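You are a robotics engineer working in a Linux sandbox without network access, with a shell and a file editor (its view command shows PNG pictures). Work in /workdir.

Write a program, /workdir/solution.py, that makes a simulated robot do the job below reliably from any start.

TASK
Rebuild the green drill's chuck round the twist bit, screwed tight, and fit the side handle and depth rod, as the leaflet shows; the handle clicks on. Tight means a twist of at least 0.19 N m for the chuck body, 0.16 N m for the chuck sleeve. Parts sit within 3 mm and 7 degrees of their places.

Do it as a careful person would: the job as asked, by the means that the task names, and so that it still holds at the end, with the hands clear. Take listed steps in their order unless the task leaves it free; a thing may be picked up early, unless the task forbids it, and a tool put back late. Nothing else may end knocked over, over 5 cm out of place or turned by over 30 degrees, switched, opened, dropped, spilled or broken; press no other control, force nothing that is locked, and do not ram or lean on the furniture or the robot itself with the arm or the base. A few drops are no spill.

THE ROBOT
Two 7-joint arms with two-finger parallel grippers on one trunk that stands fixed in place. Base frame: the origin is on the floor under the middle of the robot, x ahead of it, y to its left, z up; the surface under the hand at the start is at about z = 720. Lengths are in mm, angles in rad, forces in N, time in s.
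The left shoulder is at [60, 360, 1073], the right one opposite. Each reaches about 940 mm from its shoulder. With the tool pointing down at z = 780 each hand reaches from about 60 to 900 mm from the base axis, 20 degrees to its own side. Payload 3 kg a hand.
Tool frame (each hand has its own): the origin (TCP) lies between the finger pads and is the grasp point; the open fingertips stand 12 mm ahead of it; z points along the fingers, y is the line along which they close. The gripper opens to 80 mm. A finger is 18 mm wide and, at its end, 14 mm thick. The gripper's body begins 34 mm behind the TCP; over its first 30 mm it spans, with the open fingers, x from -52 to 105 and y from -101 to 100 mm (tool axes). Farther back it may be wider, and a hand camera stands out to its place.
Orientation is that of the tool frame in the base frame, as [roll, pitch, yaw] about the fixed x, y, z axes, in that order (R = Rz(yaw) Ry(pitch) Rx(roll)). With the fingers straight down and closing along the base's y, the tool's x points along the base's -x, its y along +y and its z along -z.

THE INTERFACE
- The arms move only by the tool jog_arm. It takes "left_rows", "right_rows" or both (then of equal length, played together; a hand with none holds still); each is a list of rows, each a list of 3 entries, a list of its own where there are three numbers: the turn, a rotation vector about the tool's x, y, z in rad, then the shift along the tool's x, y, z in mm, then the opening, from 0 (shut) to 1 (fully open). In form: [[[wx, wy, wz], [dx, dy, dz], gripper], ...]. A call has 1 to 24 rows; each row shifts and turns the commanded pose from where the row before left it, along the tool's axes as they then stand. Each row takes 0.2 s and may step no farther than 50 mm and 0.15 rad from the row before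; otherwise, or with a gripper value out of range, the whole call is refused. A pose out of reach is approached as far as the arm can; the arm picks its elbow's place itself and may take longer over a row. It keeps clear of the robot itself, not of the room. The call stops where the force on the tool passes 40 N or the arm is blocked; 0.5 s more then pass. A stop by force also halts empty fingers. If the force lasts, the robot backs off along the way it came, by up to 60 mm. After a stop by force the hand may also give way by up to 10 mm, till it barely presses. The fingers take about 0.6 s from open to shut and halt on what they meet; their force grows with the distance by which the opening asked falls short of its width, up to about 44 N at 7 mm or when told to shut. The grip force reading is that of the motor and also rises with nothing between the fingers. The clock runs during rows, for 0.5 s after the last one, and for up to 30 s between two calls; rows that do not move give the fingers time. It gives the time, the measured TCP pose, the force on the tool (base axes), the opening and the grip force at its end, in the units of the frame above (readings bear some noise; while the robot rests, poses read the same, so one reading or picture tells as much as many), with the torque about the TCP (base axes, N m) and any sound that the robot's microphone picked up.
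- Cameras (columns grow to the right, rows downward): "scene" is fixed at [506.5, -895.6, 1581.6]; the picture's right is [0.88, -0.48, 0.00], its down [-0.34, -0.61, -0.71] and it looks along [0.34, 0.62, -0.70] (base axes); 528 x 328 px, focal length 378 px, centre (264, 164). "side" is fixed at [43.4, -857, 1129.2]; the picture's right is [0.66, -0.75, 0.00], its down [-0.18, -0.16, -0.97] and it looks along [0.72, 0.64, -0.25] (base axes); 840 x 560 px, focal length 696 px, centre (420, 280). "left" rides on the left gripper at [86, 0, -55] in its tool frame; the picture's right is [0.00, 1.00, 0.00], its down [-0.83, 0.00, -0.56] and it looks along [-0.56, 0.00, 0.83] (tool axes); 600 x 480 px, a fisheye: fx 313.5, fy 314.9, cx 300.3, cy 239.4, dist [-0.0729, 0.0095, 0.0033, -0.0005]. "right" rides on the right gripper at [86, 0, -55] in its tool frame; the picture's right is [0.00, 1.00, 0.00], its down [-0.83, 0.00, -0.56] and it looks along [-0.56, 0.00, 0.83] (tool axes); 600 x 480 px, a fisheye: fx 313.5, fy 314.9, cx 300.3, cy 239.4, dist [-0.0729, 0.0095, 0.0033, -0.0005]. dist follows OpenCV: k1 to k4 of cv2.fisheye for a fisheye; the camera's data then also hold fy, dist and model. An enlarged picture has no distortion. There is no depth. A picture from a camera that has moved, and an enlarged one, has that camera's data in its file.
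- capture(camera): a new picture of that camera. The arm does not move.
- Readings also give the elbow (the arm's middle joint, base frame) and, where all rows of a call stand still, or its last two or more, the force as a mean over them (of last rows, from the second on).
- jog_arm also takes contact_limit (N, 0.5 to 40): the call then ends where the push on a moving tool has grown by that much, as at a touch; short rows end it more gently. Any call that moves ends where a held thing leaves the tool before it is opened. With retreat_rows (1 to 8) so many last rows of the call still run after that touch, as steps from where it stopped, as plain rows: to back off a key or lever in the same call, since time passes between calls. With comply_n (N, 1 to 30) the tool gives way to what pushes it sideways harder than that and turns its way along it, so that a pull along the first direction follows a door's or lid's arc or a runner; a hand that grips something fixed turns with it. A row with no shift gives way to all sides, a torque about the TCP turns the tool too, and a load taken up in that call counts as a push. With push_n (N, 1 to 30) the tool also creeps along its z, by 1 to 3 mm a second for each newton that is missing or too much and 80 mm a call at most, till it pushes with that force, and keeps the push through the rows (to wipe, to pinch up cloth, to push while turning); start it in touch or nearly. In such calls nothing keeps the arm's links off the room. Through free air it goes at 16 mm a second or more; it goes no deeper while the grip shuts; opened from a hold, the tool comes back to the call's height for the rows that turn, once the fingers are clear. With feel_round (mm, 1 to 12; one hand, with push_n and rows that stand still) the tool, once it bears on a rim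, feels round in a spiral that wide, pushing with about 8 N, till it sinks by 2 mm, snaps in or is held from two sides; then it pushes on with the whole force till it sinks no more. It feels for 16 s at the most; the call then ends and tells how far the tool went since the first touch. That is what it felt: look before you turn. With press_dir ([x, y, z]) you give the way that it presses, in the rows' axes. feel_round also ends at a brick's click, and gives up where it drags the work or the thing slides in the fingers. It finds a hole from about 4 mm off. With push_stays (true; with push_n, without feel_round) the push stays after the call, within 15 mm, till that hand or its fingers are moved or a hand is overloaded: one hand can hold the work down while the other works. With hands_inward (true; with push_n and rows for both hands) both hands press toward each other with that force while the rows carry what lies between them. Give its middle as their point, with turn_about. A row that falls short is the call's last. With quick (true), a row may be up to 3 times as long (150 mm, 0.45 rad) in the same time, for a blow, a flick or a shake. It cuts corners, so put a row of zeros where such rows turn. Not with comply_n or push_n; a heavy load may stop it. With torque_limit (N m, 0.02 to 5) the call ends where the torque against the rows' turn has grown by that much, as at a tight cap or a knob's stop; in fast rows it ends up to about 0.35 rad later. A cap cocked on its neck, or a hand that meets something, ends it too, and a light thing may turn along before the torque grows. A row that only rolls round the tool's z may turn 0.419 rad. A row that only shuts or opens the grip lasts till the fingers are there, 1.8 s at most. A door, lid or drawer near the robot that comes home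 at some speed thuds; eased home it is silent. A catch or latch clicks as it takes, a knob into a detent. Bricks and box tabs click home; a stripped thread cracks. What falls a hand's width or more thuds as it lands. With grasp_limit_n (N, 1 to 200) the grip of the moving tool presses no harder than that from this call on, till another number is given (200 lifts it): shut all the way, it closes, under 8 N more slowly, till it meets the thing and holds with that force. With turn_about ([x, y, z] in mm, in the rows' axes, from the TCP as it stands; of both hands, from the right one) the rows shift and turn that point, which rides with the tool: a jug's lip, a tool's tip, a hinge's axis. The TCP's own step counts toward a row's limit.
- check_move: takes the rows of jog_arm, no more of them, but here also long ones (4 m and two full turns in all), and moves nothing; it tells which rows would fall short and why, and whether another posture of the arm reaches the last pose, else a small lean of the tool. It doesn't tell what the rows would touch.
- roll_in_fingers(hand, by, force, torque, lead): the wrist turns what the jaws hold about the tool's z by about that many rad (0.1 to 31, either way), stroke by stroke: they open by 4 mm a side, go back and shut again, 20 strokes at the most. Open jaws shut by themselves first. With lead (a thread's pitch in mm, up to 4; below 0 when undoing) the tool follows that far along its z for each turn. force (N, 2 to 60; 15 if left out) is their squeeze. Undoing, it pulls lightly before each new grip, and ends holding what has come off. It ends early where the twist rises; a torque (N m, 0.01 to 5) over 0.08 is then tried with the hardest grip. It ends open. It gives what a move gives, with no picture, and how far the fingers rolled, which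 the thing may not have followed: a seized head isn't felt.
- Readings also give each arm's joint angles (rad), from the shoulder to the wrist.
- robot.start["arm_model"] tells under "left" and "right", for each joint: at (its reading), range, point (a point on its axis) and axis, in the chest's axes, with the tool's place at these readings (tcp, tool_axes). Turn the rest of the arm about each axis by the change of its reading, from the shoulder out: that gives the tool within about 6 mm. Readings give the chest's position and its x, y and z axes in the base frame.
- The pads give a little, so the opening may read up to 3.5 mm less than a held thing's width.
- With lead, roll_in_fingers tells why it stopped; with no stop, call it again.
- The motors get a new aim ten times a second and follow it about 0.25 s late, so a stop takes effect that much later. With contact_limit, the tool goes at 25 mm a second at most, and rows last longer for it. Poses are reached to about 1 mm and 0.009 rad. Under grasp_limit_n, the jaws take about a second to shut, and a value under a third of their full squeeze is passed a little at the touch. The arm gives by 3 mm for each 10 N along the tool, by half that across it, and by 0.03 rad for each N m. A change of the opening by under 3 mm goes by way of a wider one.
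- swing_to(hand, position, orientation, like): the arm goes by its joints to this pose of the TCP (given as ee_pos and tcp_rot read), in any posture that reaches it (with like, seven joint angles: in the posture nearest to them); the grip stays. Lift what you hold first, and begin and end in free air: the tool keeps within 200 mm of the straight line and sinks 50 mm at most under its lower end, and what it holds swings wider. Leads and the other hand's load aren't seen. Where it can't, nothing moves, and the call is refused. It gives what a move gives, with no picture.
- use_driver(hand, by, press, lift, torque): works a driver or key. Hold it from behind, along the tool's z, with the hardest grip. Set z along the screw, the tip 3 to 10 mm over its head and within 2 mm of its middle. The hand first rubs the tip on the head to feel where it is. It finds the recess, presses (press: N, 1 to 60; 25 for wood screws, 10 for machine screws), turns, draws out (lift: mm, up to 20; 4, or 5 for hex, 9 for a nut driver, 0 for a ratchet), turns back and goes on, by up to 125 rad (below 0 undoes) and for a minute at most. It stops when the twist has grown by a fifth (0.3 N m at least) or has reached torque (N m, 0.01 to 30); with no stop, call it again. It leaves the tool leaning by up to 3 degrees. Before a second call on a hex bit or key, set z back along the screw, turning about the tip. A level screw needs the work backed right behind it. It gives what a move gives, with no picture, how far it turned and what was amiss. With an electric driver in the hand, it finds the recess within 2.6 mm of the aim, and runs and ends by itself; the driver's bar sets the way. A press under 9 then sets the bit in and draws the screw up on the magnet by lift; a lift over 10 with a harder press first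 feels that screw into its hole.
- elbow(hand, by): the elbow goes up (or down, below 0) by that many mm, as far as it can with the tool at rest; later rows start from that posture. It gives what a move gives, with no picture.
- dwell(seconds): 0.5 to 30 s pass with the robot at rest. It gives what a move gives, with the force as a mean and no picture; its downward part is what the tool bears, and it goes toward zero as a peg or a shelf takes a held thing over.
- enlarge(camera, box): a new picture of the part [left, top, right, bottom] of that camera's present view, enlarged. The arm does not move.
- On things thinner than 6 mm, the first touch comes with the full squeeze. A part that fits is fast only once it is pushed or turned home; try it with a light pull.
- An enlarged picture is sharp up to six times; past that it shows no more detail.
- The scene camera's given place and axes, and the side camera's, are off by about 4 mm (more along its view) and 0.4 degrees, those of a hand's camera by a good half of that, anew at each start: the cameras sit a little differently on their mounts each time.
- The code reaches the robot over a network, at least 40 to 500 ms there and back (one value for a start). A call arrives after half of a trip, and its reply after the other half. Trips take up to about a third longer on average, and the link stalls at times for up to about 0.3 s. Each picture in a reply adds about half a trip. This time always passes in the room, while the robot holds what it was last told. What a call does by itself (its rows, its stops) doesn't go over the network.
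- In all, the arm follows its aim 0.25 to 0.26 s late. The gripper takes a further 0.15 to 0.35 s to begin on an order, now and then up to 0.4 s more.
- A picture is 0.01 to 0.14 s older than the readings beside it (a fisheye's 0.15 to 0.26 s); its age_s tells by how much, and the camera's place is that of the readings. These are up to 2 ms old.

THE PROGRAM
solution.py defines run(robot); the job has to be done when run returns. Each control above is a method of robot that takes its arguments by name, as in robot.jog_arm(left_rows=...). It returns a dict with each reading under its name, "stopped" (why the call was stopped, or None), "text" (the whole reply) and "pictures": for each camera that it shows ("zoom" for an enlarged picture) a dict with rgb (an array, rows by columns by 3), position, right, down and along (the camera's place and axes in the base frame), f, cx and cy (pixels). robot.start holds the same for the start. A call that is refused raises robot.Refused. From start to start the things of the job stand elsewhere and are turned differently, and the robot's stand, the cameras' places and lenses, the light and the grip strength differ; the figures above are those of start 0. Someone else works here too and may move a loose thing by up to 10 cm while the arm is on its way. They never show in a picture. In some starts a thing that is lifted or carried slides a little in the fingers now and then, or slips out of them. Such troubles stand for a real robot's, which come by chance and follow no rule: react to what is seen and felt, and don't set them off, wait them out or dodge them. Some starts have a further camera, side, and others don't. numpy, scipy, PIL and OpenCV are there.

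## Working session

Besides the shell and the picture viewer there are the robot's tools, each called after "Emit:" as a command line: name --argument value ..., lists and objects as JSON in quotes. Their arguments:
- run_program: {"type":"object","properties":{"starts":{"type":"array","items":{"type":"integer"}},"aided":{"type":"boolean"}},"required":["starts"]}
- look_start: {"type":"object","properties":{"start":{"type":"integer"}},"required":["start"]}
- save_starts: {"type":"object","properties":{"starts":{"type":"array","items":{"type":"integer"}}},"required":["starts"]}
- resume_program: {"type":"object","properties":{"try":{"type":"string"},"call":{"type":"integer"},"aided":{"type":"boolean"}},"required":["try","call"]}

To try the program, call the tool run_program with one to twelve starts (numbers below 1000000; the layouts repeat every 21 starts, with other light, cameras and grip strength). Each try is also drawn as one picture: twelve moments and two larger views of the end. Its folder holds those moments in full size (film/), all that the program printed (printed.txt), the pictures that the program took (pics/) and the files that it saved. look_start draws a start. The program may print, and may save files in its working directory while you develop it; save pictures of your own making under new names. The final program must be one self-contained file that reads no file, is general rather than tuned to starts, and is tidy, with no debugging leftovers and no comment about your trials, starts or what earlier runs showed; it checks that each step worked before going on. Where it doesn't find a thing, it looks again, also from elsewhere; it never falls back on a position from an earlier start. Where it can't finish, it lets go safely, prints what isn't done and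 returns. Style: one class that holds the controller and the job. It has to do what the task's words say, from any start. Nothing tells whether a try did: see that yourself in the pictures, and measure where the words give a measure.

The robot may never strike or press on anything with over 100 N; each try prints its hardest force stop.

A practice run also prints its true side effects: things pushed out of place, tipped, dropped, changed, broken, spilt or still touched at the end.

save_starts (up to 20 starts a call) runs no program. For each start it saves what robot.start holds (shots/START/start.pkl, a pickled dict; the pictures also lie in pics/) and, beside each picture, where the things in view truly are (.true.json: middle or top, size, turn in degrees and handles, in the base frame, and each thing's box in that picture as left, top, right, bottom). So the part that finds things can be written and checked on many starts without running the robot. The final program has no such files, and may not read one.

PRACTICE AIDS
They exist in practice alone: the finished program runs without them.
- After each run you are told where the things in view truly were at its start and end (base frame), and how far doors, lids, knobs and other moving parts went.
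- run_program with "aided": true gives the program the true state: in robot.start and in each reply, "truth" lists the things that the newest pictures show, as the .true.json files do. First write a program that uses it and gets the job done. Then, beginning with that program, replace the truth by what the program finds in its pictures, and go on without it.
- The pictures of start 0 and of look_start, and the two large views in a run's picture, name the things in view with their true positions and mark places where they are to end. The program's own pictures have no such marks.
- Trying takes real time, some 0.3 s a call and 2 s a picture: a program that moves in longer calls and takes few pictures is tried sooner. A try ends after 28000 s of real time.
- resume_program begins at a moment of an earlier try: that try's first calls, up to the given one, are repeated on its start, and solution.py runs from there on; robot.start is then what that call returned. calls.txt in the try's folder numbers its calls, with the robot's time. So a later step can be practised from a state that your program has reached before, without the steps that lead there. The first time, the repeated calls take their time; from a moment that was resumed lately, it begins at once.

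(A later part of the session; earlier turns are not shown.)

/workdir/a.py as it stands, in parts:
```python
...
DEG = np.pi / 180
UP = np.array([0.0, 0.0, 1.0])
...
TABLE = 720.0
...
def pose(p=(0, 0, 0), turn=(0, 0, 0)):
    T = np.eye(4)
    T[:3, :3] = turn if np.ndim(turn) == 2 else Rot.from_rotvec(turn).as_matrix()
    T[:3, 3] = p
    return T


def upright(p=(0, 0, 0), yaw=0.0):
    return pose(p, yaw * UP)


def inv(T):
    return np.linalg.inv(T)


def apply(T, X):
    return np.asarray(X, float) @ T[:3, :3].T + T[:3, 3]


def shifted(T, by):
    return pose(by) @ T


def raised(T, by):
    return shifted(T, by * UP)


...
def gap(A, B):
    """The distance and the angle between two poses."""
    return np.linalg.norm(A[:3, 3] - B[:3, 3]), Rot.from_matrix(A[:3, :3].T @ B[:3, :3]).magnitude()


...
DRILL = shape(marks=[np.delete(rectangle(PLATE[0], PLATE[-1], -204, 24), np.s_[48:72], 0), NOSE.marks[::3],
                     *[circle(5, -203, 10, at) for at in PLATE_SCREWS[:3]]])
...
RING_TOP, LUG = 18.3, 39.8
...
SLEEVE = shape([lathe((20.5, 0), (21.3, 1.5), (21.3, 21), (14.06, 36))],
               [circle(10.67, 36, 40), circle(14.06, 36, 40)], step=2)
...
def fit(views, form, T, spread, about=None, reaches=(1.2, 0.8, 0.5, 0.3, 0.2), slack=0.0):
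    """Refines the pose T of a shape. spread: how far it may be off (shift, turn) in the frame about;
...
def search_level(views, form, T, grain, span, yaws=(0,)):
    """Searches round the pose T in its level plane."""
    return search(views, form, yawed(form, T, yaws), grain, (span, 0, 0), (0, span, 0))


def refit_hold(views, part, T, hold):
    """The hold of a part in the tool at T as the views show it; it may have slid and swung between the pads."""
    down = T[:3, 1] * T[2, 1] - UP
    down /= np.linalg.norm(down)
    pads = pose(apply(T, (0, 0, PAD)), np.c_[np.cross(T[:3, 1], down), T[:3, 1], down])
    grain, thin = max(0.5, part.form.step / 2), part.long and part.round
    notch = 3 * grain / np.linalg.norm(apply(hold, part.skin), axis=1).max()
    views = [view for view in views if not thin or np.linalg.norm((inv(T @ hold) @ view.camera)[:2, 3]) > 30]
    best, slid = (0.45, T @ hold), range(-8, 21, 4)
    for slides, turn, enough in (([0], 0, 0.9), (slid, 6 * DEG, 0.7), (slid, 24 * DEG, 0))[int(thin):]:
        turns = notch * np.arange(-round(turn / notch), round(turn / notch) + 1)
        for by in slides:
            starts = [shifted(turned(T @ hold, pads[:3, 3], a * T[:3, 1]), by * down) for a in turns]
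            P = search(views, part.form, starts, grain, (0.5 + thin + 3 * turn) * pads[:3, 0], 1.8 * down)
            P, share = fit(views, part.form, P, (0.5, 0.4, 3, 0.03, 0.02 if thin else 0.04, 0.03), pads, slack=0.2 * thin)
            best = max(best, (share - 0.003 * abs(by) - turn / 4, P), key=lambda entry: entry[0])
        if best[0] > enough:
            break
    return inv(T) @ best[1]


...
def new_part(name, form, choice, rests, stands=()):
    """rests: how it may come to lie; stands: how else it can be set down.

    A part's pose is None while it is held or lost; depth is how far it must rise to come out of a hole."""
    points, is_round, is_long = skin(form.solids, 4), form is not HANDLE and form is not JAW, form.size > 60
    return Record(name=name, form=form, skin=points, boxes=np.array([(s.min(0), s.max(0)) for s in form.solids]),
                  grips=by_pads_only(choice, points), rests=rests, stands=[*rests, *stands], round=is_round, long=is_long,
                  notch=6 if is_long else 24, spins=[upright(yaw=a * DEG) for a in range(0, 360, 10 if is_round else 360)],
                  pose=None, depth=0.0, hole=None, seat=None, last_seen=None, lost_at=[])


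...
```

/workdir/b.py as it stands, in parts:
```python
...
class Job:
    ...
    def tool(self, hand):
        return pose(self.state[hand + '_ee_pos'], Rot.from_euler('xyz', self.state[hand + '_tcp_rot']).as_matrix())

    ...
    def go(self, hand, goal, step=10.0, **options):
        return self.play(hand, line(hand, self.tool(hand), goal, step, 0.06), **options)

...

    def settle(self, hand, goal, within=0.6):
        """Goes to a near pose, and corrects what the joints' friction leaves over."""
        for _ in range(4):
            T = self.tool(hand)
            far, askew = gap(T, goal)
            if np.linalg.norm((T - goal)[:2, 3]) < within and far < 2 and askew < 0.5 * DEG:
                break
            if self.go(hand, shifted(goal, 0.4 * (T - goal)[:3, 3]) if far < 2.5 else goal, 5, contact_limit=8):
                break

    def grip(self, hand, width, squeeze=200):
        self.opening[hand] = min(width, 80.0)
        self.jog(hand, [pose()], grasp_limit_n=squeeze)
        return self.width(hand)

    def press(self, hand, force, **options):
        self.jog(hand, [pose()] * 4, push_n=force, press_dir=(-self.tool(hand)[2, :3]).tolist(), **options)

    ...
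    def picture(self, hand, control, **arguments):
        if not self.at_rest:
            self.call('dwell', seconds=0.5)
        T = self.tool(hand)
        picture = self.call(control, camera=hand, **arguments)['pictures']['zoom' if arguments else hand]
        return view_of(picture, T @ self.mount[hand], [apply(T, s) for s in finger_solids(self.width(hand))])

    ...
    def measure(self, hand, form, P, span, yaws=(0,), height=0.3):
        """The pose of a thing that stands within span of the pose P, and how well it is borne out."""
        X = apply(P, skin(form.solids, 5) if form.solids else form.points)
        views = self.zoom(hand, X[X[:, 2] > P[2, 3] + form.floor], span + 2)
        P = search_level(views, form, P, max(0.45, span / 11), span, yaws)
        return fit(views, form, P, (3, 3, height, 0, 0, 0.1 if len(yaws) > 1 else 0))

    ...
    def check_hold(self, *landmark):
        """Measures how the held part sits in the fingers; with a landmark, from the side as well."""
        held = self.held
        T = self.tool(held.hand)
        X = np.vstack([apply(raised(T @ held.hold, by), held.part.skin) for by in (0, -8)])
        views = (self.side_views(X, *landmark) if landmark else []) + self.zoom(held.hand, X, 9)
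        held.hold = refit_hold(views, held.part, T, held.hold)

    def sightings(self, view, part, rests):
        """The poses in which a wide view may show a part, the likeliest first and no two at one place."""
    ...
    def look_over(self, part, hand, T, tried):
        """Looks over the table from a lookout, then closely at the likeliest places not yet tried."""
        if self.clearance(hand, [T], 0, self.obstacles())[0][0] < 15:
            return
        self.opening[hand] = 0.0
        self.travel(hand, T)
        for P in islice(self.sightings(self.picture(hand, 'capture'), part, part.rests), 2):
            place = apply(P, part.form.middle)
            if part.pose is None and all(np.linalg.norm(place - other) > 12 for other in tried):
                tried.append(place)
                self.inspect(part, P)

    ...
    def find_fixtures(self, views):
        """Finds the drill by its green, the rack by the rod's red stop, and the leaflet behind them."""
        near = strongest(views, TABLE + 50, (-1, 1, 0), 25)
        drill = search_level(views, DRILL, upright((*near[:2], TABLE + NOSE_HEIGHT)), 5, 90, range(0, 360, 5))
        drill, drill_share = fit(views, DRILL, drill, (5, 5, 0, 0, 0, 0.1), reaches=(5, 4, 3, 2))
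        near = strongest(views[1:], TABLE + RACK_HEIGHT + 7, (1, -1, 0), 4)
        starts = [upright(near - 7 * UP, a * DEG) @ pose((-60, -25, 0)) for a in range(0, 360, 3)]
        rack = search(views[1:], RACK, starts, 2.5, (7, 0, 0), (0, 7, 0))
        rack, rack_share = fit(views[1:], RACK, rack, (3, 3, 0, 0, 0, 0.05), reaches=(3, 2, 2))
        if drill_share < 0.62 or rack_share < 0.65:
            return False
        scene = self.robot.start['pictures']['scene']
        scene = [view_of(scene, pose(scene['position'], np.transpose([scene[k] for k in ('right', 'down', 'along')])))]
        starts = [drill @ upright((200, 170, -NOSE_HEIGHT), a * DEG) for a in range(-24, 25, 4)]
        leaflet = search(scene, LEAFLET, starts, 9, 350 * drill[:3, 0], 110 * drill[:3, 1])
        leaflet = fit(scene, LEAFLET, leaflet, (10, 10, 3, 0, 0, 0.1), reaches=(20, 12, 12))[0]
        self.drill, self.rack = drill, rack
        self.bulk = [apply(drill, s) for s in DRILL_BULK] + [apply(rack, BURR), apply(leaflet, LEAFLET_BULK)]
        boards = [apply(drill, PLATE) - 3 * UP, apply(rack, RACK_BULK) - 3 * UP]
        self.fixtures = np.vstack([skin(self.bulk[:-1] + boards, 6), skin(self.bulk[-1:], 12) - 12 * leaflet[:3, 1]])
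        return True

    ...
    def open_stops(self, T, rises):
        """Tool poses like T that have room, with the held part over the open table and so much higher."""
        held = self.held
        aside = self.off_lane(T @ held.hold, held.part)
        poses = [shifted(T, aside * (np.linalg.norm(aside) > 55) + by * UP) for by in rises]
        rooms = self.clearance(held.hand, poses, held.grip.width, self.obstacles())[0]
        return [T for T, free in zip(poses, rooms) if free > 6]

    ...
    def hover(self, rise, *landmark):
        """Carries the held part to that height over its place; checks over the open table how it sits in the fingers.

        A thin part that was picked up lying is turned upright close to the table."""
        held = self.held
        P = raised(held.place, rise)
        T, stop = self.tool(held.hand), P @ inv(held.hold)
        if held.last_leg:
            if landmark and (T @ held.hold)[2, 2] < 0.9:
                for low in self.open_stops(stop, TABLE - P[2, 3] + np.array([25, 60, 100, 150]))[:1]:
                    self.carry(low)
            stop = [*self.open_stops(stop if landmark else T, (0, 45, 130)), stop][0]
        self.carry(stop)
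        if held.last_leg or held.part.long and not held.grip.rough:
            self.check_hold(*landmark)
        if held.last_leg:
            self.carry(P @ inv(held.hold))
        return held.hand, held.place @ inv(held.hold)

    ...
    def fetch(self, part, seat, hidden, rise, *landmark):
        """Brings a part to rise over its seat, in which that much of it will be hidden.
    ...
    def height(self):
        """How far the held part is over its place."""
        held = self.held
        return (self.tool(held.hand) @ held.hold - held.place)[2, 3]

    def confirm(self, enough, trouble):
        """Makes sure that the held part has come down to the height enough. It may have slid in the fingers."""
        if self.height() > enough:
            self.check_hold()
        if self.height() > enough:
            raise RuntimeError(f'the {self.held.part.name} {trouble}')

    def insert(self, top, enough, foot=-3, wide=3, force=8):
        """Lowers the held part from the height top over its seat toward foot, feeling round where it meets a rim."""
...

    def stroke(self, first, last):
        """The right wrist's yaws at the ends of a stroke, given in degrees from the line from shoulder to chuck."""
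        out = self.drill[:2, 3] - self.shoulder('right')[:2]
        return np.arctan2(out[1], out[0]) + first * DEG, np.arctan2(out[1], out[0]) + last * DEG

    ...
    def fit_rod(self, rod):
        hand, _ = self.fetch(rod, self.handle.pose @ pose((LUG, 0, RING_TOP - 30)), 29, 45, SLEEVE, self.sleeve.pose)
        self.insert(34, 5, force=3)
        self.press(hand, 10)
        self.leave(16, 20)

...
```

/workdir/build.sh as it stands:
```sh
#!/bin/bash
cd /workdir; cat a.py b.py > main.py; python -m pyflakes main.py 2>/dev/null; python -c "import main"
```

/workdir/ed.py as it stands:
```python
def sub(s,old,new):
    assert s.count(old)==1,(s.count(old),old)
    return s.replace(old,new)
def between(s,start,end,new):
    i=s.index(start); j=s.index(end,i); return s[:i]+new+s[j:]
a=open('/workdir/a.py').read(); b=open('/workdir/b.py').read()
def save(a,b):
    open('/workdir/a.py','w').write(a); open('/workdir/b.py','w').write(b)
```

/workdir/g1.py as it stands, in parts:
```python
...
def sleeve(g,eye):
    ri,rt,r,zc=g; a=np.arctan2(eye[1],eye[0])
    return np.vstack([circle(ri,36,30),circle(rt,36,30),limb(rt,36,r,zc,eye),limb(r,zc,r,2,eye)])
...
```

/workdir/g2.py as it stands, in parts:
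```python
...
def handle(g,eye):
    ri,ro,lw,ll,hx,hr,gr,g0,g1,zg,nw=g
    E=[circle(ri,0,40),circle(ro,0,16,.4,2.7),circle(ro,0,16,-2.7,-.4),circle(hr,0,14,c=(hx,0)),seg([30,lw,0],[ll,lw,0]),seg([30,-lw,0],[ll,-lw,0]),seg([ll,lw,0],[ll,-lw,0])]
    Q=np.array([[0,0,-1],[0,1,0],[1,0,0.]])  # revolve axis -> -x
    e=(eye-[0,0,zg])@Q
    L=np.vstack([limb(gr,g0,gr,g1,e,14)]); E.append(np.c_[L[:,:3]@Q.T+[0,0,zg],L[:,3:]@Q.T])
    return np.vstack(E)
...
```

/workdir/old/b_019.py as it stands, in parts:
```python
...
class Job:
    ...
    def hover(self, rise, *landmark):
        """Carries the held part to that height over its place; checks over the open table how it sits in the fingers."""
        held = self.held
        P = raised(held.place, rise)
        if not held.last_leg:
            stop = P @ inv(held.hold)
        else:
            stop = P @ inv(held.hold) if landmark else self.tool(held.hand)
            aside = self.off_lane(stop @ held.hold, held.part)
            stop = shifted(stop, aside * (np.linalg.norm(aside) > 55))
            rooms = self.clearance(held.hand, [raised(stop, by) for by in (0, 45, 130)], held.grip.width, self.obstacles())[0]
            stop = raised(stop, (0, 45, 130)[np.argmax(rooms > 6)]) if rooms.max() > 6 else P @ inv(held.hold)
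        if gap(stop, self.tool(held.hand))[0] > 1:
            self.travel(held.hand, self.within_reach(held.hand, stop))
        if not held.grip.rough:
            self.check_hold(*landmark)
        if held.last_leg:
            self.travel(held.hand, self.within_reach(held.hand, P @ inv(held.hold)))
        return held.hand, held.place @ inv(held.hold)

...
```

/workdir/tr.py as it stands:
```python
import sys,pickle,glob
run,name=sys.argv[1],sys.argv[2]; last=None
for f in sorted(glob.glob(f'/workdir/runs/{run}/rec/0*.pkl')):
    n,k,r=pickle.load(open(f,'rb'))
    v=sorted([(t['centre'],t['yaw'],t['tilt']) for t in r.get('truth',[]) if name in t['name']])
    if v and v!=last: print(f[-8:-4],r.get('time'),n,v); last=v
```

```bash
cd /workdir; cp a.py old/a_c10.py; cp b.py old/b_c10.py; cat dev.py; cat d1.py; cat k2.py; cat st1.py; cat e2.py; cat e5.py
```

```text
"""dev harness: records replies, logs to log.txt, draws overlays"""
import pickle, os, time, sys, glob, traceback, shutil, builtins, numpy as np, cv2
import main
from main import *
np.set_printoptions(precision=2, suppress=True, linewidth=220)
LOG=None
def log(*a):
    if LOG: LOG.write(' '.join(str(x) for x in a)+'\n'); LOG.flush()
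    else: builtins.print(*a)
def dec(r):
    for p in r.get('pictures',{}).values(): p['rgb']=cv2.imdecode(p['rgb'],1)
    return r
def load(run,n): return dec(pickle.load(open(f'/workdir/runs/{run}/rec/{n:04d}.pkl','rb'))[2])
def views(run): return pickle.load(open(f'/workdir/runs/{run}/views.pkl','rb'))
def view(run,n,V=None):
    d=(V or views(run))[n]; p=list(load(run,n)['pictures'].values())[0]
    return view_of(p,d['camera'],d['hiders']),d
def fmt(T): return f"{T[:3,3]} yaw{np.degrees(yaw_of(T)):.1f} tilt{np.degrees(np.arccos(np.clip(T[2,2],-1,1))):.1f}"
class Rec:
    """records replies; replays the first `upto` calls of run `src` before going live"""
    def __init__(s, robot, src=None, upto=0, save=True):
        s._r=robot; s.n=0; s.src=src and f'/workdir/runs/{src}'; s.upto=upto; s.save=save; s.truth={}; s.cpu=time.process_time()
        s.Refused=robot.Refused if robot is not None else type('Refused',(Exception,),{})
        s.start=pickle.load(open(f'{s.src}/rec/start.pkl','rb')) if src else robot.start
        if save: os.makedirs('rec',exist_ok=True); pickle.dump(s.start,open('rec/start.pkl','wb'))
    def __getattr__(s,name):
        def f(**kw):
            s.n+=1; cpu=time.process_time()-s.cpu
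            if s.n<=s.upto:
                fn=f'{s.src}/rec/{s.n:04d}.pkl'
                if not os.path.exists(fn): raise SystemExit('end of record')
                n0,k0,r=pickle.load(open(fn,'rb'))
                if n0!=name: raise SystemExit(f'replay differs at {s.n}: {n0} vs {name}')
                if s.save: os.link(fn,f'rec/{s.n:04d}.pkl')
                dec(r)
            else:
                try: r=getattr(s._r,name)(**kw)
                except s.Refused as e: log('REFUSED',name,e); s.n-=1; raise
                if s.save:
                    c=dict(r); c['pictures']={k:{**p,'rgb':cv2.imencode('.png',p['rgb'])[1]} for k,p in r.get('pictures',{}).items()}
                    pickle.dump((name,kw,c),open(f'rec/{s.n:04d}.pkl','wb'))
            s.t=r.get('time',0)
            if name not in('enlarge','capture') and not (name=='dwell' and kw['seconds']<=.5):
                h=kw.get('hand') or ('left' if 'left_rows' in kw else 'right')
                o=' '.join(f"{k.replace('_rows','').replace('contact_limit','cl')}={len(v) if 'rows' in k else v}" for k,v in kw.items() if k not in('press_dir','like','orientation','position'))
                ex=[l for l in r['text'].split('\n') if not l.startswith(('time','left','right','chest','stops so far'))]
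                ex=' | '.join(ex); ex=ex.replace(' (left hand)','').replace(' (right hand)','')
                if 'changed by as much' in ex: ex=ex[:ex.index('the force on the tool changed')]+'CONTACT'+(ex[ex.index('heard'):] if 'heard' in ex else '')
                fr=sys._getframe(1); st=[]
                while fr:
                    if fr.f_code.co_filename.endswith('main.py') and fr.f_code.co_name not in('call','jog','play','go','run','attempt'): st.append(fr.f_code.co_name)
                    fr=fr.f_back
                log(f"#{s.n} t={r.get('time')} {'<'.join(st[:2])} {'' if name=='jog_arm' else name} {o} p={r.get(h+'_ee_pos')} F={r.get(h+'_ft_force')} Mz={r.get(h+'_moment')[2]} w={r.get(h+'_width')} {'cpu%.1f'%cpu if cpu>1.5 else ''} {ex[:330]}".replace(', ',' '))
            if r.get('truth'): s.last_truth=r['truth']
            s.cpu=time.process_time()
            return r
        return f
def overlay(view,form,T,text=''):
    im=(255*(np.clip(np.exp(view.log)-12,0,255)[:,:,::-1]/255.)**.7).astype(np.uint8).copy()
    for u,v in project(view,apply(T,seen_edges(view,form,T)[:,:3]))-.5:
        if abs(u)<3000 and abs(v)<3000: cv2.circle(im,(int(u*16),int(v*16)),20,(0,255,0),-1,cv2.LINE_AA,4)
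    cv2.putText(im,text,(4,im.shape[0]-10),0,.7,(0,255,255),2)
    return im
NAMES={'HANDLE':'handle','BODY':'body','FACE':'body','SLEEVE':'sleeve','JAW':'jaw','BIT':'bit','ROD':'rod'}
def form_name(form):
    for k,v in vars(main).items():
        if v is form: return k
    for k in NAMES:
        v=getattr(main,k)
        if form.solids and v.solids and form.solids[0] is v.solids[0]: return k
    return 'X'
def true_of(rec,name,near):
    c=[t for t in getattr(rec,'last_truth',[]) if name in t['name']]
    return min(c,key=lambda t:np.linalg.norm(near-t['centre'])) if c else None
def rig(rec,pics=True):
    fit0=main.fit
    def fit1(views,form,T,*a,**k):
        P,share=fit0(views,form,T,*a,**k); nm=form_name(form); who=sys._getframe(1).f_code.co_name
        if who=='measure': who=sys._getframe(2).f_code.co_name
        txt=''
        if nm in NAMES:
            full=getattr(main,'BODY' if nm=='FACE' else nm).points; c=apply(P,(full.min(0)+full.max(0))/2); t=true_of(rec,NAMES[nm],c)
            if t: txt=f"err{np.round(c-t['centre'],1)} true yaw{t['yaw']} tilt{t['tilt']} z{t['foot_top_z']}"
        log('  fit',rec.n,who,nm,fmt(P),f'share={share:.2f}',txt)
        if pics:
            os.makedirs('ov',exist_ok=True)
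            for i,v in enumerate(views): cv2.imwrite(f'ov/{rec.n:04d}_{who}_{nm}{i}.jpg',overlay(v,form,P,f'{share:.2f}'))
        return P,share
    main.fit=fit1
    def say(*a): log('>>>',rec.n,*a); builtins.print(f'#{rec.n} t={rec.t}',*a)
    main.print=say
    pic0=Job.picture; rec.views={}
    def pic1(self,hand,*a,**k):
        v=pic0(self,hand,*a,**k); fr=sys._getframe(1); st=[]
        while fr: st.append(fr.f_code.co_name); fr=fr.f_back
        rec.views[rec.n]=dict(hand=hand,camera=v.camera,hiders=v.hiders,T=self.tool(hand),hold=self.held and self.held.hold,part=self.held and self.held.part.name,stack=st,truth=getattr(rec,'last_truth',None),width=self.width(hand))
        if pics: pickle.dump(rec.views,open('views.pkl','wb'))
        return v
    Job.picture=pic1
    plan0=Job.plan
    def plan1(self,part,*a,**k):
        t0=time.process_time(); r=plan0(self,part,*a,**k)
        if r is None: log('  plan none',part.name); return r
        w,e=r[:2]
        log('  plan',part.name,w.hand,'grip',([g is w.grip for g in part.grips]+[True]).index(True),'at',np.round(split(w.hand,w.place@w.grip.pose)/([1]*3+[DEG]*4)),'to',np.round(split(w.hand,e.place@w.grip.pose)/([1]*3+[DEG]*4)),r[2],f'{w.cost:.2f} {e.cost:.2f} cpu{time.process_time()-t0:.1f}')
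        return r
    Job.plan=plan1
def go(robot,src=None,upto=0,job=None):
    global LOG
    LOG=open('log.txt','w'); shutil.copy('/workdir/main.py','main_used.py')
    rec=Rec(robot,src,upto); rig(rec)
    try: (job or Job)(rec).run()
    except Exception: log(traceback.format_exc()); builtins.print(traceback.format_exc()[-500:])
    log('END t',rec.t,'cpu',time.process_time())
if __name__=='__main__':
    rec=Rec(None,sys.argv[1],10**6,save=False); os.chdir('/workdir/tmp'); rig(rec); Job(rec).run()
from dev import *
import re
for r in sorted(glob.glob('runs/0[23]*')):
    try: V=views(r[5:]); L=[l for l in open(r+'/log.txt') if 'find_fixtures DRILL' in l][-1]
    except Exception: continue
    n=int(L.split()[1]); ks=[k for k in V if k<=n and 'survey' in V[k]['stack'] and 'calibrate' not in V[k]['stack']][-2:]
    try: vs=[view(r[5:],k,V)[0] for k in ks]
    except Exception as e: continue
    near=strongest(vs,TABLE+50,(-1,1,0),25)
    d0=search_level(vs,DRILL,upright((*near[:2],TABLE+NOSE_HEIGHT)),5,90,range(-110,-69,5))
    d1,s1=fit(vs,DRILL,d0,(5,5,0,0,0,.1),reaches=(5,4,3,2))
    d2=search_level(vs,DRILL,d0,2,12,range(-8,9))
    d3,s3=fit(vs,DRILL,d2,(5,5,0,0,0,.1),reaches=(3,2,2))
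    print(r[5:],'%.1f | %.1f %.2f | %.1f %.1f %.2f'%(yaw_of(d0)/DEG,yaw_of(d1)/DEG,s1,yaw_of(d2)/DEG,yaw_of(d3)/DEG,s3),d3[:2,3],flush=True)
# foot position by the readings at the start of each rod/bit insertion
from dev import *
import re
for r in sorted(glob.glob('runs/02[3568]*')+glob.glob('runs/03[5-9]*')):
    try: V=views(r[5:]); L=open(r+'/log.txt').read().split('\n')
    except Exception: continue
    for i,l in enumerate(L):
        m=re.match(r'#(\d+) t=\S+ insert<fit_(rod)  (\w+)=',l)
        if not m: continue
        n=int(m[1]); h=m[3]
        fits=[x for x in L[:i] if '_hold' in x and ' fit ' in x]; k=int(fits[-1].split()[1]); fits=[x for x in fits if int(x.split()[1])==k]
        best=max(fits,key=lambda x:float(re.search(r'share=(\S+)',x)[1]))
        foot=np.array(re.search(r'\[([^\]]*)\]',best)[1].split(),float); f=apply(inv(V[k]['T']),foot)
        hs=[x for x in L[:i] if 'sits HANDLE' in x][-1]; yaw=float(re.search(r'yaw(\S+)',hs)[1])
        ns=[x for x in L[:i] if 'NOSE' in x][-1]; c=np.array(re.search(r'\[([^\]]*)\]',ns)[1].split(),float)
        hole=c[:2]+LUG*np.array([np.cos(yaw*DEG),np.sin(yaw*DEG)])
        out=[]
        for q in (n-1,n):
            d=pickle.load(open(f'{r}/rec/{q:04d}.pkl','rb'))[2]; T=pose(d[h+'_ee_pos'],Rot.from_euler('xyz',d[h+'_tcp_rot']).as_matrix())
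            out.append(np.round(apply(T,f)-(*hole,c[2]-3.3),1))
        print(r[5:],n,h,*out,'MISS' if out[1][2]>-3 else '',re.search(r'err\[[^\]]*\]',best)[0])
import sys,re,glob
for d in sys.argv[1:]:
    part='';out=[]
    for l in open(d+'/log.txt'):
        if l.startswith('  plan'): part=' '.join(l.split()[1:6])
        if 'insert<' in l and 'settle' not in l and 'press' not in l:
            out.append(f"\n  {part}: {re.search(r'p=.[^ ]+ [^ ]+ ([0-9.]+)',l).group(1)}{'C' if 'CONTACT' in l else ''} w={re.search(r' w=([0-9.]+)',l).group(1)}")
        elif 'press<insert' in l: out.append(f" {'FEEL' if 'feel' in l else 'press'}->{re.search(r'p=.[^ ]+ [^ ]+ ([0-9.]+)',l).group(1)}")
        elif '>>>' in l and 'Trouble' in l: out.append(' !'+l.split('Trouble:')[1].strip())
    print(d,''.join(out))
# dev: the real job with induced drops
from dev import *
import dev, os
class Droppy(Job):
    p={'twist bit':1,'depth rod':1}; other=.25; most=1
    def __init__(s,r):
        super().__init__(r); s.t_drop=None; s.rng=np.random.default_rng(); s.count={}
    def take(s,part,*a):
        super().take(part,*a); n=s.count.get(id(part),0)
        s.t_drop=s.state['time']+s.rng.uniform(1.0,11) if s.rng.random()<s.p.get(part.name,s.other) and n<s.most else None
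    def call(s,control,**kw):
        h=s.held
        if h and s.t_drop and 'push_n' not in kw and 'grasp_limit_n' not in kw:
            key=h.hand+'_rows'; left=s.t_drop-s.state['time']; rows=kw.get(key)
            if left<0 or rows and left<.2*len(rows):
                w=min(1,(h.grip.width+6)/80); k=max(0,int(left/.2))
                if not rows: kw={key:[[[0]*3,[0]*3,w]]*2}
                else:
                    rows=rows+[[[0]*3,[0]*3,0]]*4; kw={**kw,key:(rows[:k]+[[r[0],r[1],w] for r in rows[k:k+4]])[:24]}
                s.t_drop=None; s.held=None; s.opening[h.hand]=80*w; s.count[id(h.part)]=s.count.get(id(h.part),0)+1
                super().call('jog_arm',**kw); P=s.tool(h.hand)@h.hold
                dev.log('DROP',h.part.name,fmt(P),'last_leg',h.last_leg)
                s.lose(h.part,P,'slipped (induced)')
        return super().call(control,**kw)
    def truth(s,part):
        nm=part.name.split()[1]
        return [(t['centre'],t['yaw'],t['tilt'],t['foot_top_z']) for t in getattr(s.robot,'last_truth',[]) if nm in t['name']]
    def locate(s,part):
        t0=s.state['time']; s.call('capture',camera='scene'); dev.log('TRUTH',part.name,'heard',s.heard,'last',part.last_seen,s.truth(part))
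        super().locate(part)
        dev.log('FOUND',part.name,apply(part.pose,part.form.middle),'up',part.pose[2,:3],'axis',part.pose[:3,2],s.truth(part),'t%.0f'%(s.state['time']-t0))
class Edgy(Droppy):
    """dropped thin parts are first pushed against the plate"""
    p={'twist bit':1,'chuck jaw':.6,'depth rod':.5}; other=0
    def __init__(s,r):
        super().__init__(r); s.pushed=set(); s.force=None
    def take(s,part,way,end,last):
        super().take(part,way,end,last)
        if not last: s.t_drop=None
        elif s.t_drop: s.t_drop=s.state['time']+s.rng.uniform(4.5,7.5)
    def way_out(s,part):
        sh,s.force=s.force,None
        sh=super().way_out(part) if sh is None else sh
        dev.log('WAYOUT',sh); return sh
    def plan(s,part,goal):
        if id(part) not in s.pushed and s.count.get(id(part)) and abs(part.pose[2,2])<.5 and part.pose[2,3]<735:
            s.pushed.add(id(part)); X=apply(part.pose,part.skin); c=X.mean(0); y=np.clip(c[1],s.drill[1,3]-120,s.drill[1,3]+25)
            s.force=np.array([(717-c[0]) if part.long else 721-X[:,0].max(),y-c[1],0]); return None
        return super().plan(part,goal)
from dev import *
import dev, e2
class Mix(e2.Edgy):
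    """edge drops, put_aside for some parts, giving up on the rod"""
    p={'twist bit':1,'chuck jaw':.35,'depth rod':1}
    def __init__(s,r):
        super().__init__(r); s.victims=[s.parts[i] for i in s.rng.choice(7,2,replace=False)]; s.fails={}
    def insert(s,hand,T,depth,*a,**k):
        part=s.held.part
        if any(part is v for v in s.victims) and s.fails.get(id(part),0)<3 or part is s.rod and s.count.get(id(part)) and s.sleeve.seat:
            s.fails[id(part)]=s.fails.get(id(part),0)+1; raise RuntimeError(f'the {part.name} does not go in (induced)')
        super().insert(hand,T,depth,*a,**k)
```

```bash
cd /workdir; python st1.py runs/02[3568]* runs/035* 2>/dev/null | grep -E "twist bit" | grep -E "FEEL|press|!" | cut -c1-200; echo; python st1.py runs/02[3568]* runs/035* 2>/dev/null | grep -cE "twist bit"; python st1.py runs/02[3568]* runs/035* 2>/dev/null | grep -E "depth rod" | grep -E "FEEL|press|!" | cut -c1-200; df -h /workdir | tail -1; du -sh runs
```

```text
  chuck jaw right grip 7: 1003.5C w=5.2 press->994.6 !the twist bit slipped out of the fingers.
  twist bit left grip 4: 1058.1C w=4.6 press->1057.7 FEEL->1055.7 FEEL->1053.6 FEEL->1050.4 !the twist bit does not go in.
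  twist bit left grip 4: 1034.2C w=4.6 press->1034.0 FEEL->1030.3
  twist bit left grip 0: 1051.2C w=5.3 press->1041.3
  chuck jaw right grip 8: 1001.3C w=5.4 press->991.4 !the twist bit slipped out of the fingers. !the twist bit had to be moved into the open.
  twist bit left grip 9: 1044.0C w=4.9 press->1030.8
  chuck jaw right grip 8: 989.6 w=5.6 !the twist bit slipped out of the fingers.
  twist bit right grip 3: 1047.3C w=4.8 press->1046.9 FEEL->1032.9
  chuck jaw right grip 8: 989.3 w=5.2 !the twist bit slipped (induced). !the twist bit had to be moved into the open.
  twist bit left grip 10: 1042.3C w=4.6 press->1042.2 FEEL->1040.6 !the twist bit does not stay in its place. !the twist bit is nowhere to be seen. !the twist bit cannot be reached where it lies. !the
  chuck jaw right grip 8: 999.4C w=5.4 press->990.1 !the twist bit slipped (induced).
  chuck jaw right grip 7: 1001.8C w=5.9 press->992.3 !the twist bit slipped (induced). !the twist bit had to be drawn into the open. !the twist bit had to be moved into the open.
  chuck jaw right grip 7: 1003.9C w=5.2 press->1003.7 FEEL->990.7 !the twist bit slipped (induced). !the twist bit had to be drawn into the open. !the twist bit slipped out of the fingers. !the twist 
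  chuck jaw right grip 7: 994.6C w=5.5 !the twist bit slipped (induced). !the twist bit had to be drawn into the open. !the twist bit had to be drawn into the open. !the twist bit does not come betwee
  twist bit left grip 4: 1042.8C w=4.8 press->1040.5 FEEL->1024.8
  twist bit left grip 0: 1050.3C w=5.2 press->1037.5
  twist bit left grip 0: 1039.2C w=5.3 !the chuck sleeve slipped out of the fingers.
  twist bit left grip 0: 1040.7C w=5.0 !the chuck sleeve slipped out of the fingers.
  twist bit left grip 0: 1037.3C w=5.4 !the twist bit does not stay in its place.
  twist bit left grip 0: 1037.7C w=5.5 !the chuck sleeve is not where it was. !the chuck sleeve had to be drawn into the open.
  twist bit left grip 0: 1037.6C w=5.5 !the chuck sleeve slipped out of the fingers.

36
  depth rod left grip 2: 1029.2C w=5.0 press->1020.5
  depth rod left grip 3: 1047.6C w=5.4 press->1047.5 FEEL->1046.1 !the depth rod does not go in.
  depth rod right grip 0: 870.8C w=5.3 press->870.5 FEEL->840.6
  chuck sleeve right grip 0: 978.8C w=42.1 !the depth rod slipped out of the fingers. !the depth rod had to be moved into the open. !the depth rod is not where it was.
  depth rod right grip 5: 1043.7C w=4.8 press->1043.9 FEEL->1013.1
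  chuck sleeve right grip 0: 992.2C w=41.8 press->980.1 !the depth rod slipped (induced).
  chuck sleeve right grip 0: 978.8C w=41.9 !the depth rod slipped (induced). !the depth rod had to be drawn into the open. !the depth rod had to be drawn into the open. !the depth rod had to be moved 
  depth rod left grip 3: 1044.6C w=4.7 press->1044.5 FEEL->1043.2 !the depth rod does not go in.
  chuck sleeve left grip 0: 991.5C w=41.7 press->978.4 !the depth rod slipped out of the fingers. !the depth rod had to be moved into the open. !the depth rod slipped out of the fingers.
  depth rod right grip 3: 874.3 w=5.1 press->868.0 FEEL->856.9 FEEL->845.2 FEEL->842.2
  depth rod left grip 3: 1045.3C w=5.2 press->1045.2 FEEL->1044.4 !the depth rod does not go in.
  depth rod left grip 3: 1030.3 w=5.2 !the depth rod does not stay in its place. !the depth rod slipped out of the fingers. !the depth rod is nowhere to be seen. !the right hand fell short of its aim.
/dev/vda        252G  5.2G   77G   7% /
3.5G	runs
```

```bash
cd /workdir; for r in runs/02[3568]* runs/035*; do python st1.py $r 2>/dev/null | grep -E "^  twist bit" | cut -c1-110 | sed "s|^|${r:5} |"; done
```

```text
023_start1   twist bit left grip 4: 1058.1C w=4.6 press->1057.7 FEEL->1055.7 FEEL->1053.6 FEEL->1050.4 !the twist bit doe
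023_start1   twist bit left grip 4: 1034.2C w=4.6 press->1034.0 FEEL->1030.3
023_start10   twist bit left grip 0: 1051.2C w=5.3 press->1041.3
023_start13   twist bit left grip 0: 1037.3C w=5.5
023_start16   twist bit left grip 0: 1036.8C w=5.3
023_start20   twist bit left grip 9: 1044.0C w=4.9 press->1030.8
023_start4   twist bit right grip 3: 1047.3C w=4.8 press->1046.9 FEEL->1032.9
025_start49   twist bit left grip 10: 1042.3C w=4.6 press->1042.2 FEEL->1040.6 !the twist bit does not stay in its place. 
025_start50   twist bit left grip 4: 1023.4C w=4.5
026_start45   twist bit left grip 4: 1027.7C w=5.0
026_start54   twist bit left grip 4: 1042.8C w=4.8 press->1040.5 FEEL->1024.8
028_start60   twist bit left grip 0: 1037.3C w=5.1
028_start63   twist bit left grip 0: 1036.5C w=5.0
028_start64   twist bit left grip 0: 1050.3C w=5.2 press->1037.5
028_start68   twist bit left grip 0: 1035.9C w=5.3
028_start69   twist bit left grip 0: 1036.5C w=5.2
028_start71   twist bit left grip 0: 1039.2C w=5.3 !the chuck sleeve slipped out of the fingers.
028_start74   twist bit left grip 0: 1040.7C w=5.0 !the chuck sleeve slipped out of the fingers.
028_start77   twist bit left grip 0: 1037.3C w=5.4 !the twist bit does not stay in its place.
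035_start65   twist bit left grip 0: 1036.0C w=5.3
035_start67   twist bit left grip 0: 1037.7C w=5.5 !the chuck sleeve is not where it was. !the chuck sleeve had to be draw
035_start70   twist bit left grip 0: 1038.6C w=5.3
035_start72   twist bit left grip 0: 1037.8C w=5.3
035_start75   twist bit left grip 0: 1035.5C w=5.1
035_start76   twist bit left grip 0: 1037.1C w=5.6
035_start78   twist bit left grip 0: 1037.6C w=5.5 !the chuck sleeve slipped out of the fingers.
035_start80   twist bit left grip 0: 1047.5C w=5.3
035_start82   twist bit left grip 0: 1036.8C w=5.2
```

```bash
cd /workdir; cat > tmp/e10a.py <<'EOF'
import sys; sys.path.insert(0,'/workdir')
from ed import *
b=sub(b,"""        drill, drill_share = fit(views, DRILL, drill, (5, 5, 0, 0, 0, 0.1), reaches=(5, 4, 3, 2))
""","""        drill = search_level(views, DRILL, drill, 2, 12, range(-8, 9))
        drill, drill_share = fit(views, DRILL, drill, (5, 5, 0, 0, 0, 0.1), reaches=(3, 2, 2))
""")
b=between(b,"    def settle(self","    def grip(self",'''    def settle(self, hand, goal, within=0.6):
        """Goes to a near pose, and corrects what the joints' friction leaves over at the held part's foot."""
        foot = self.held.hold[:3, 3] if self.held else np.zeros(3)
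        for _ in range(5):
            T = self.tool(hand)
            off = apply(T, foot) - apply(goal, foot)
            near = np.linalg.norm(off) < 2.5 and gap(T, goal)[1] < 0.6 * DEG
            if near and np.linalg.norm(off[:2]) < within:
                break
            if self.go(hand, shifted(T, -0.6 * off) if near else goal, 5, contact_limit=8):
                break

''')
b=sub(b,"""        A thin part that was picked up lying is turned upright close to the table.""","""        A part that was picked up lying is turned upright close to the table.""")
b=sub(b,"""        T, stop = self.tool(held.hand), P @ inv(held.hold)
        if held.last_leg:
            if landmark and (T @ held.hold)[2, 2] < 0.9:
""","""        stop = P @ inv(held.hold)
        if held.last_leg:
            if (self.tool(held.hand) @ held.hold)[2, 2] < 0.9:
""")
b=sub(b,"self.open_stops(stop if landmark else T, (0, 45, 130))","self.open_stops(stop if landmark else self.tool(held.hand), (0, 45, 130))")
b=sub(b,"""        if self.height() > enough:
            self.check_hold()
""","""        if self.height() > enough and not self.held.part.thin:
            self.check_hold()
""")
a=sub(a,"grain, thin = max(0.5, part.form.step / 2), part.long and part.round","grain, thin = max(0.5, part.form.step / 2), part.thin")
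a=sub(a,"round=is_round, long=is_long,\n                  notch=6 if is_long else 24, spins","round=is_round, long=is_long,\n                  thin=is_long and is_round, notch=6 if is_long else 24,\n                  spins")
b=sub(b,"    def stroke(self, first",'''    def stick_in(self, top):
        """Lowers the held rod into its hole. Rubbing on the rim would swing it, so there it is lifted and tried beside."""
        hand, T = self.held.hand, self.held.place @ inv(self.held.hold)
        for along, across in ((0, 0), (2, 0), (-2, 0), (0, 1.7), (0, -1.7), (4, 0), (-4, 0)):
            aim = shifted(T, along * np.cross(T[:3, 1], UP) + across * T[:3, 1])
            self.settle(hand, raised(aim, top), 0.4)
            self.go(hand, raised(aim, -3), 2, contact_limit=3)
            if self.height() < top - 12:
                self.press(hand, 10)
                break
            self.go(hand, raised(self.tool(hand), 6))
            top = self.height()
        if abs(self.height()) > 10:
            raise RuntimeError('the depth rod does not go in')

    def stroke(self, first''')
b=sub(b,"""        hand, _ = self.fetch(rod, self.handle.pose @ pose((LUG, 0, RING_TOP - 30)), 29, 45, SLEEVE, self.sleeve.pose)
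        self.insert(34, 5, force=3)
        self.press(hand, 10)
""","""        self.fetch(rod, self.handle.pose @ pose((LUG, 0, RING_TOP - 30)), 29, 45, SLEEVE, self.sleeve.pose)
        self.stick_in(34)
""")
b=sub(b,"""        for P in islice(self.sightings(self.picture(hand, 'capture'), part, part.rests), 2):
""","""        view = self.picture(hand, 'capture')
        if part.thin and not tried:
            P = search_level([view], part.form, upright((*part.last_seen[:2], TABLE)), 2, 50)
            P, share = self.measure(hand, part.form, P, 7)
            part.pose = P if share > 0.75 else None
        for P in islice(self.sightings(view, part, part.rests), 2):
""")
b=sub(b,'''then closely at the likeliest places not yet tried."""''','''then closely at the likeliest places not yet tried.

        A thin part may also have come to stand on its foot."""''')
save(a,b)
EOF
python tmp/e10a.py && ./build.sh; grep -n "Trouble" runs/035_start78/log.txt | cut -c1-120; python tr.py 035_start78 rod | tail -12
```

```text
77:>>> 89 Trouble: the chuck body slipped out of the fingers.
274:>>> 285 Trouble: the chuck sleeve slipped out of the fingers.
426:>>> 426 Trouble: the depth rod does not go in.
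461:>>> 451 Trouble: the depth rod does not stay in its place.
491:>>> 487 Trouble: the depth rod slipped out of the fingers.
601:>>> 612 Trouble: the depth rod is nowhere to be seen.
613:>>> 625 Trouble: the right hand fell short of its aim.
616:>>> 627 Trouble: the right hand fell short of its aim.
0653 1230.9 jog_arm [([599.0, 17.0, 727.0], -127.0, 94)]
0654 1232.1 jog_arm [([599.0, 17.0, 726.0], -132.0, 93)]
0665 1253.6 jog_arm [([599.0, 17.0, 726.0], -131.0, 93)]
0666 1255.2 jog_arm [([600.0, 17.0, 770.0], -132.0, 93)]
0667 1261.0 jog_arm [([644.0, -64.0, 835.0], 30.0, 18)]
0668 1263.8 jog_arm [([655.0, -70.0, 808.0], 20.0, 1)]
0669 1266.2 jog_arm [([657.0, -73.0, 1015.0], 20.0, 1)]
0670 1271.5 jog_arm [([657.0, -72.0, 1015.0], 20.0, 1)]
0677 1281.4 jog_arm [([779.0, -69.0, 1014.0], 20.0, 0)]
0678 1282.6 jog_arm [([781.0, -70.0, 1004.0], 19.0, 0)]
0679 1283.4 jog_arm [([780.0, -69.0, 1003.0], 19.0, 0)]
0680 1288.0 jog_arm [([781.0, -70.0, 969.0], 19.0, 0)]
```

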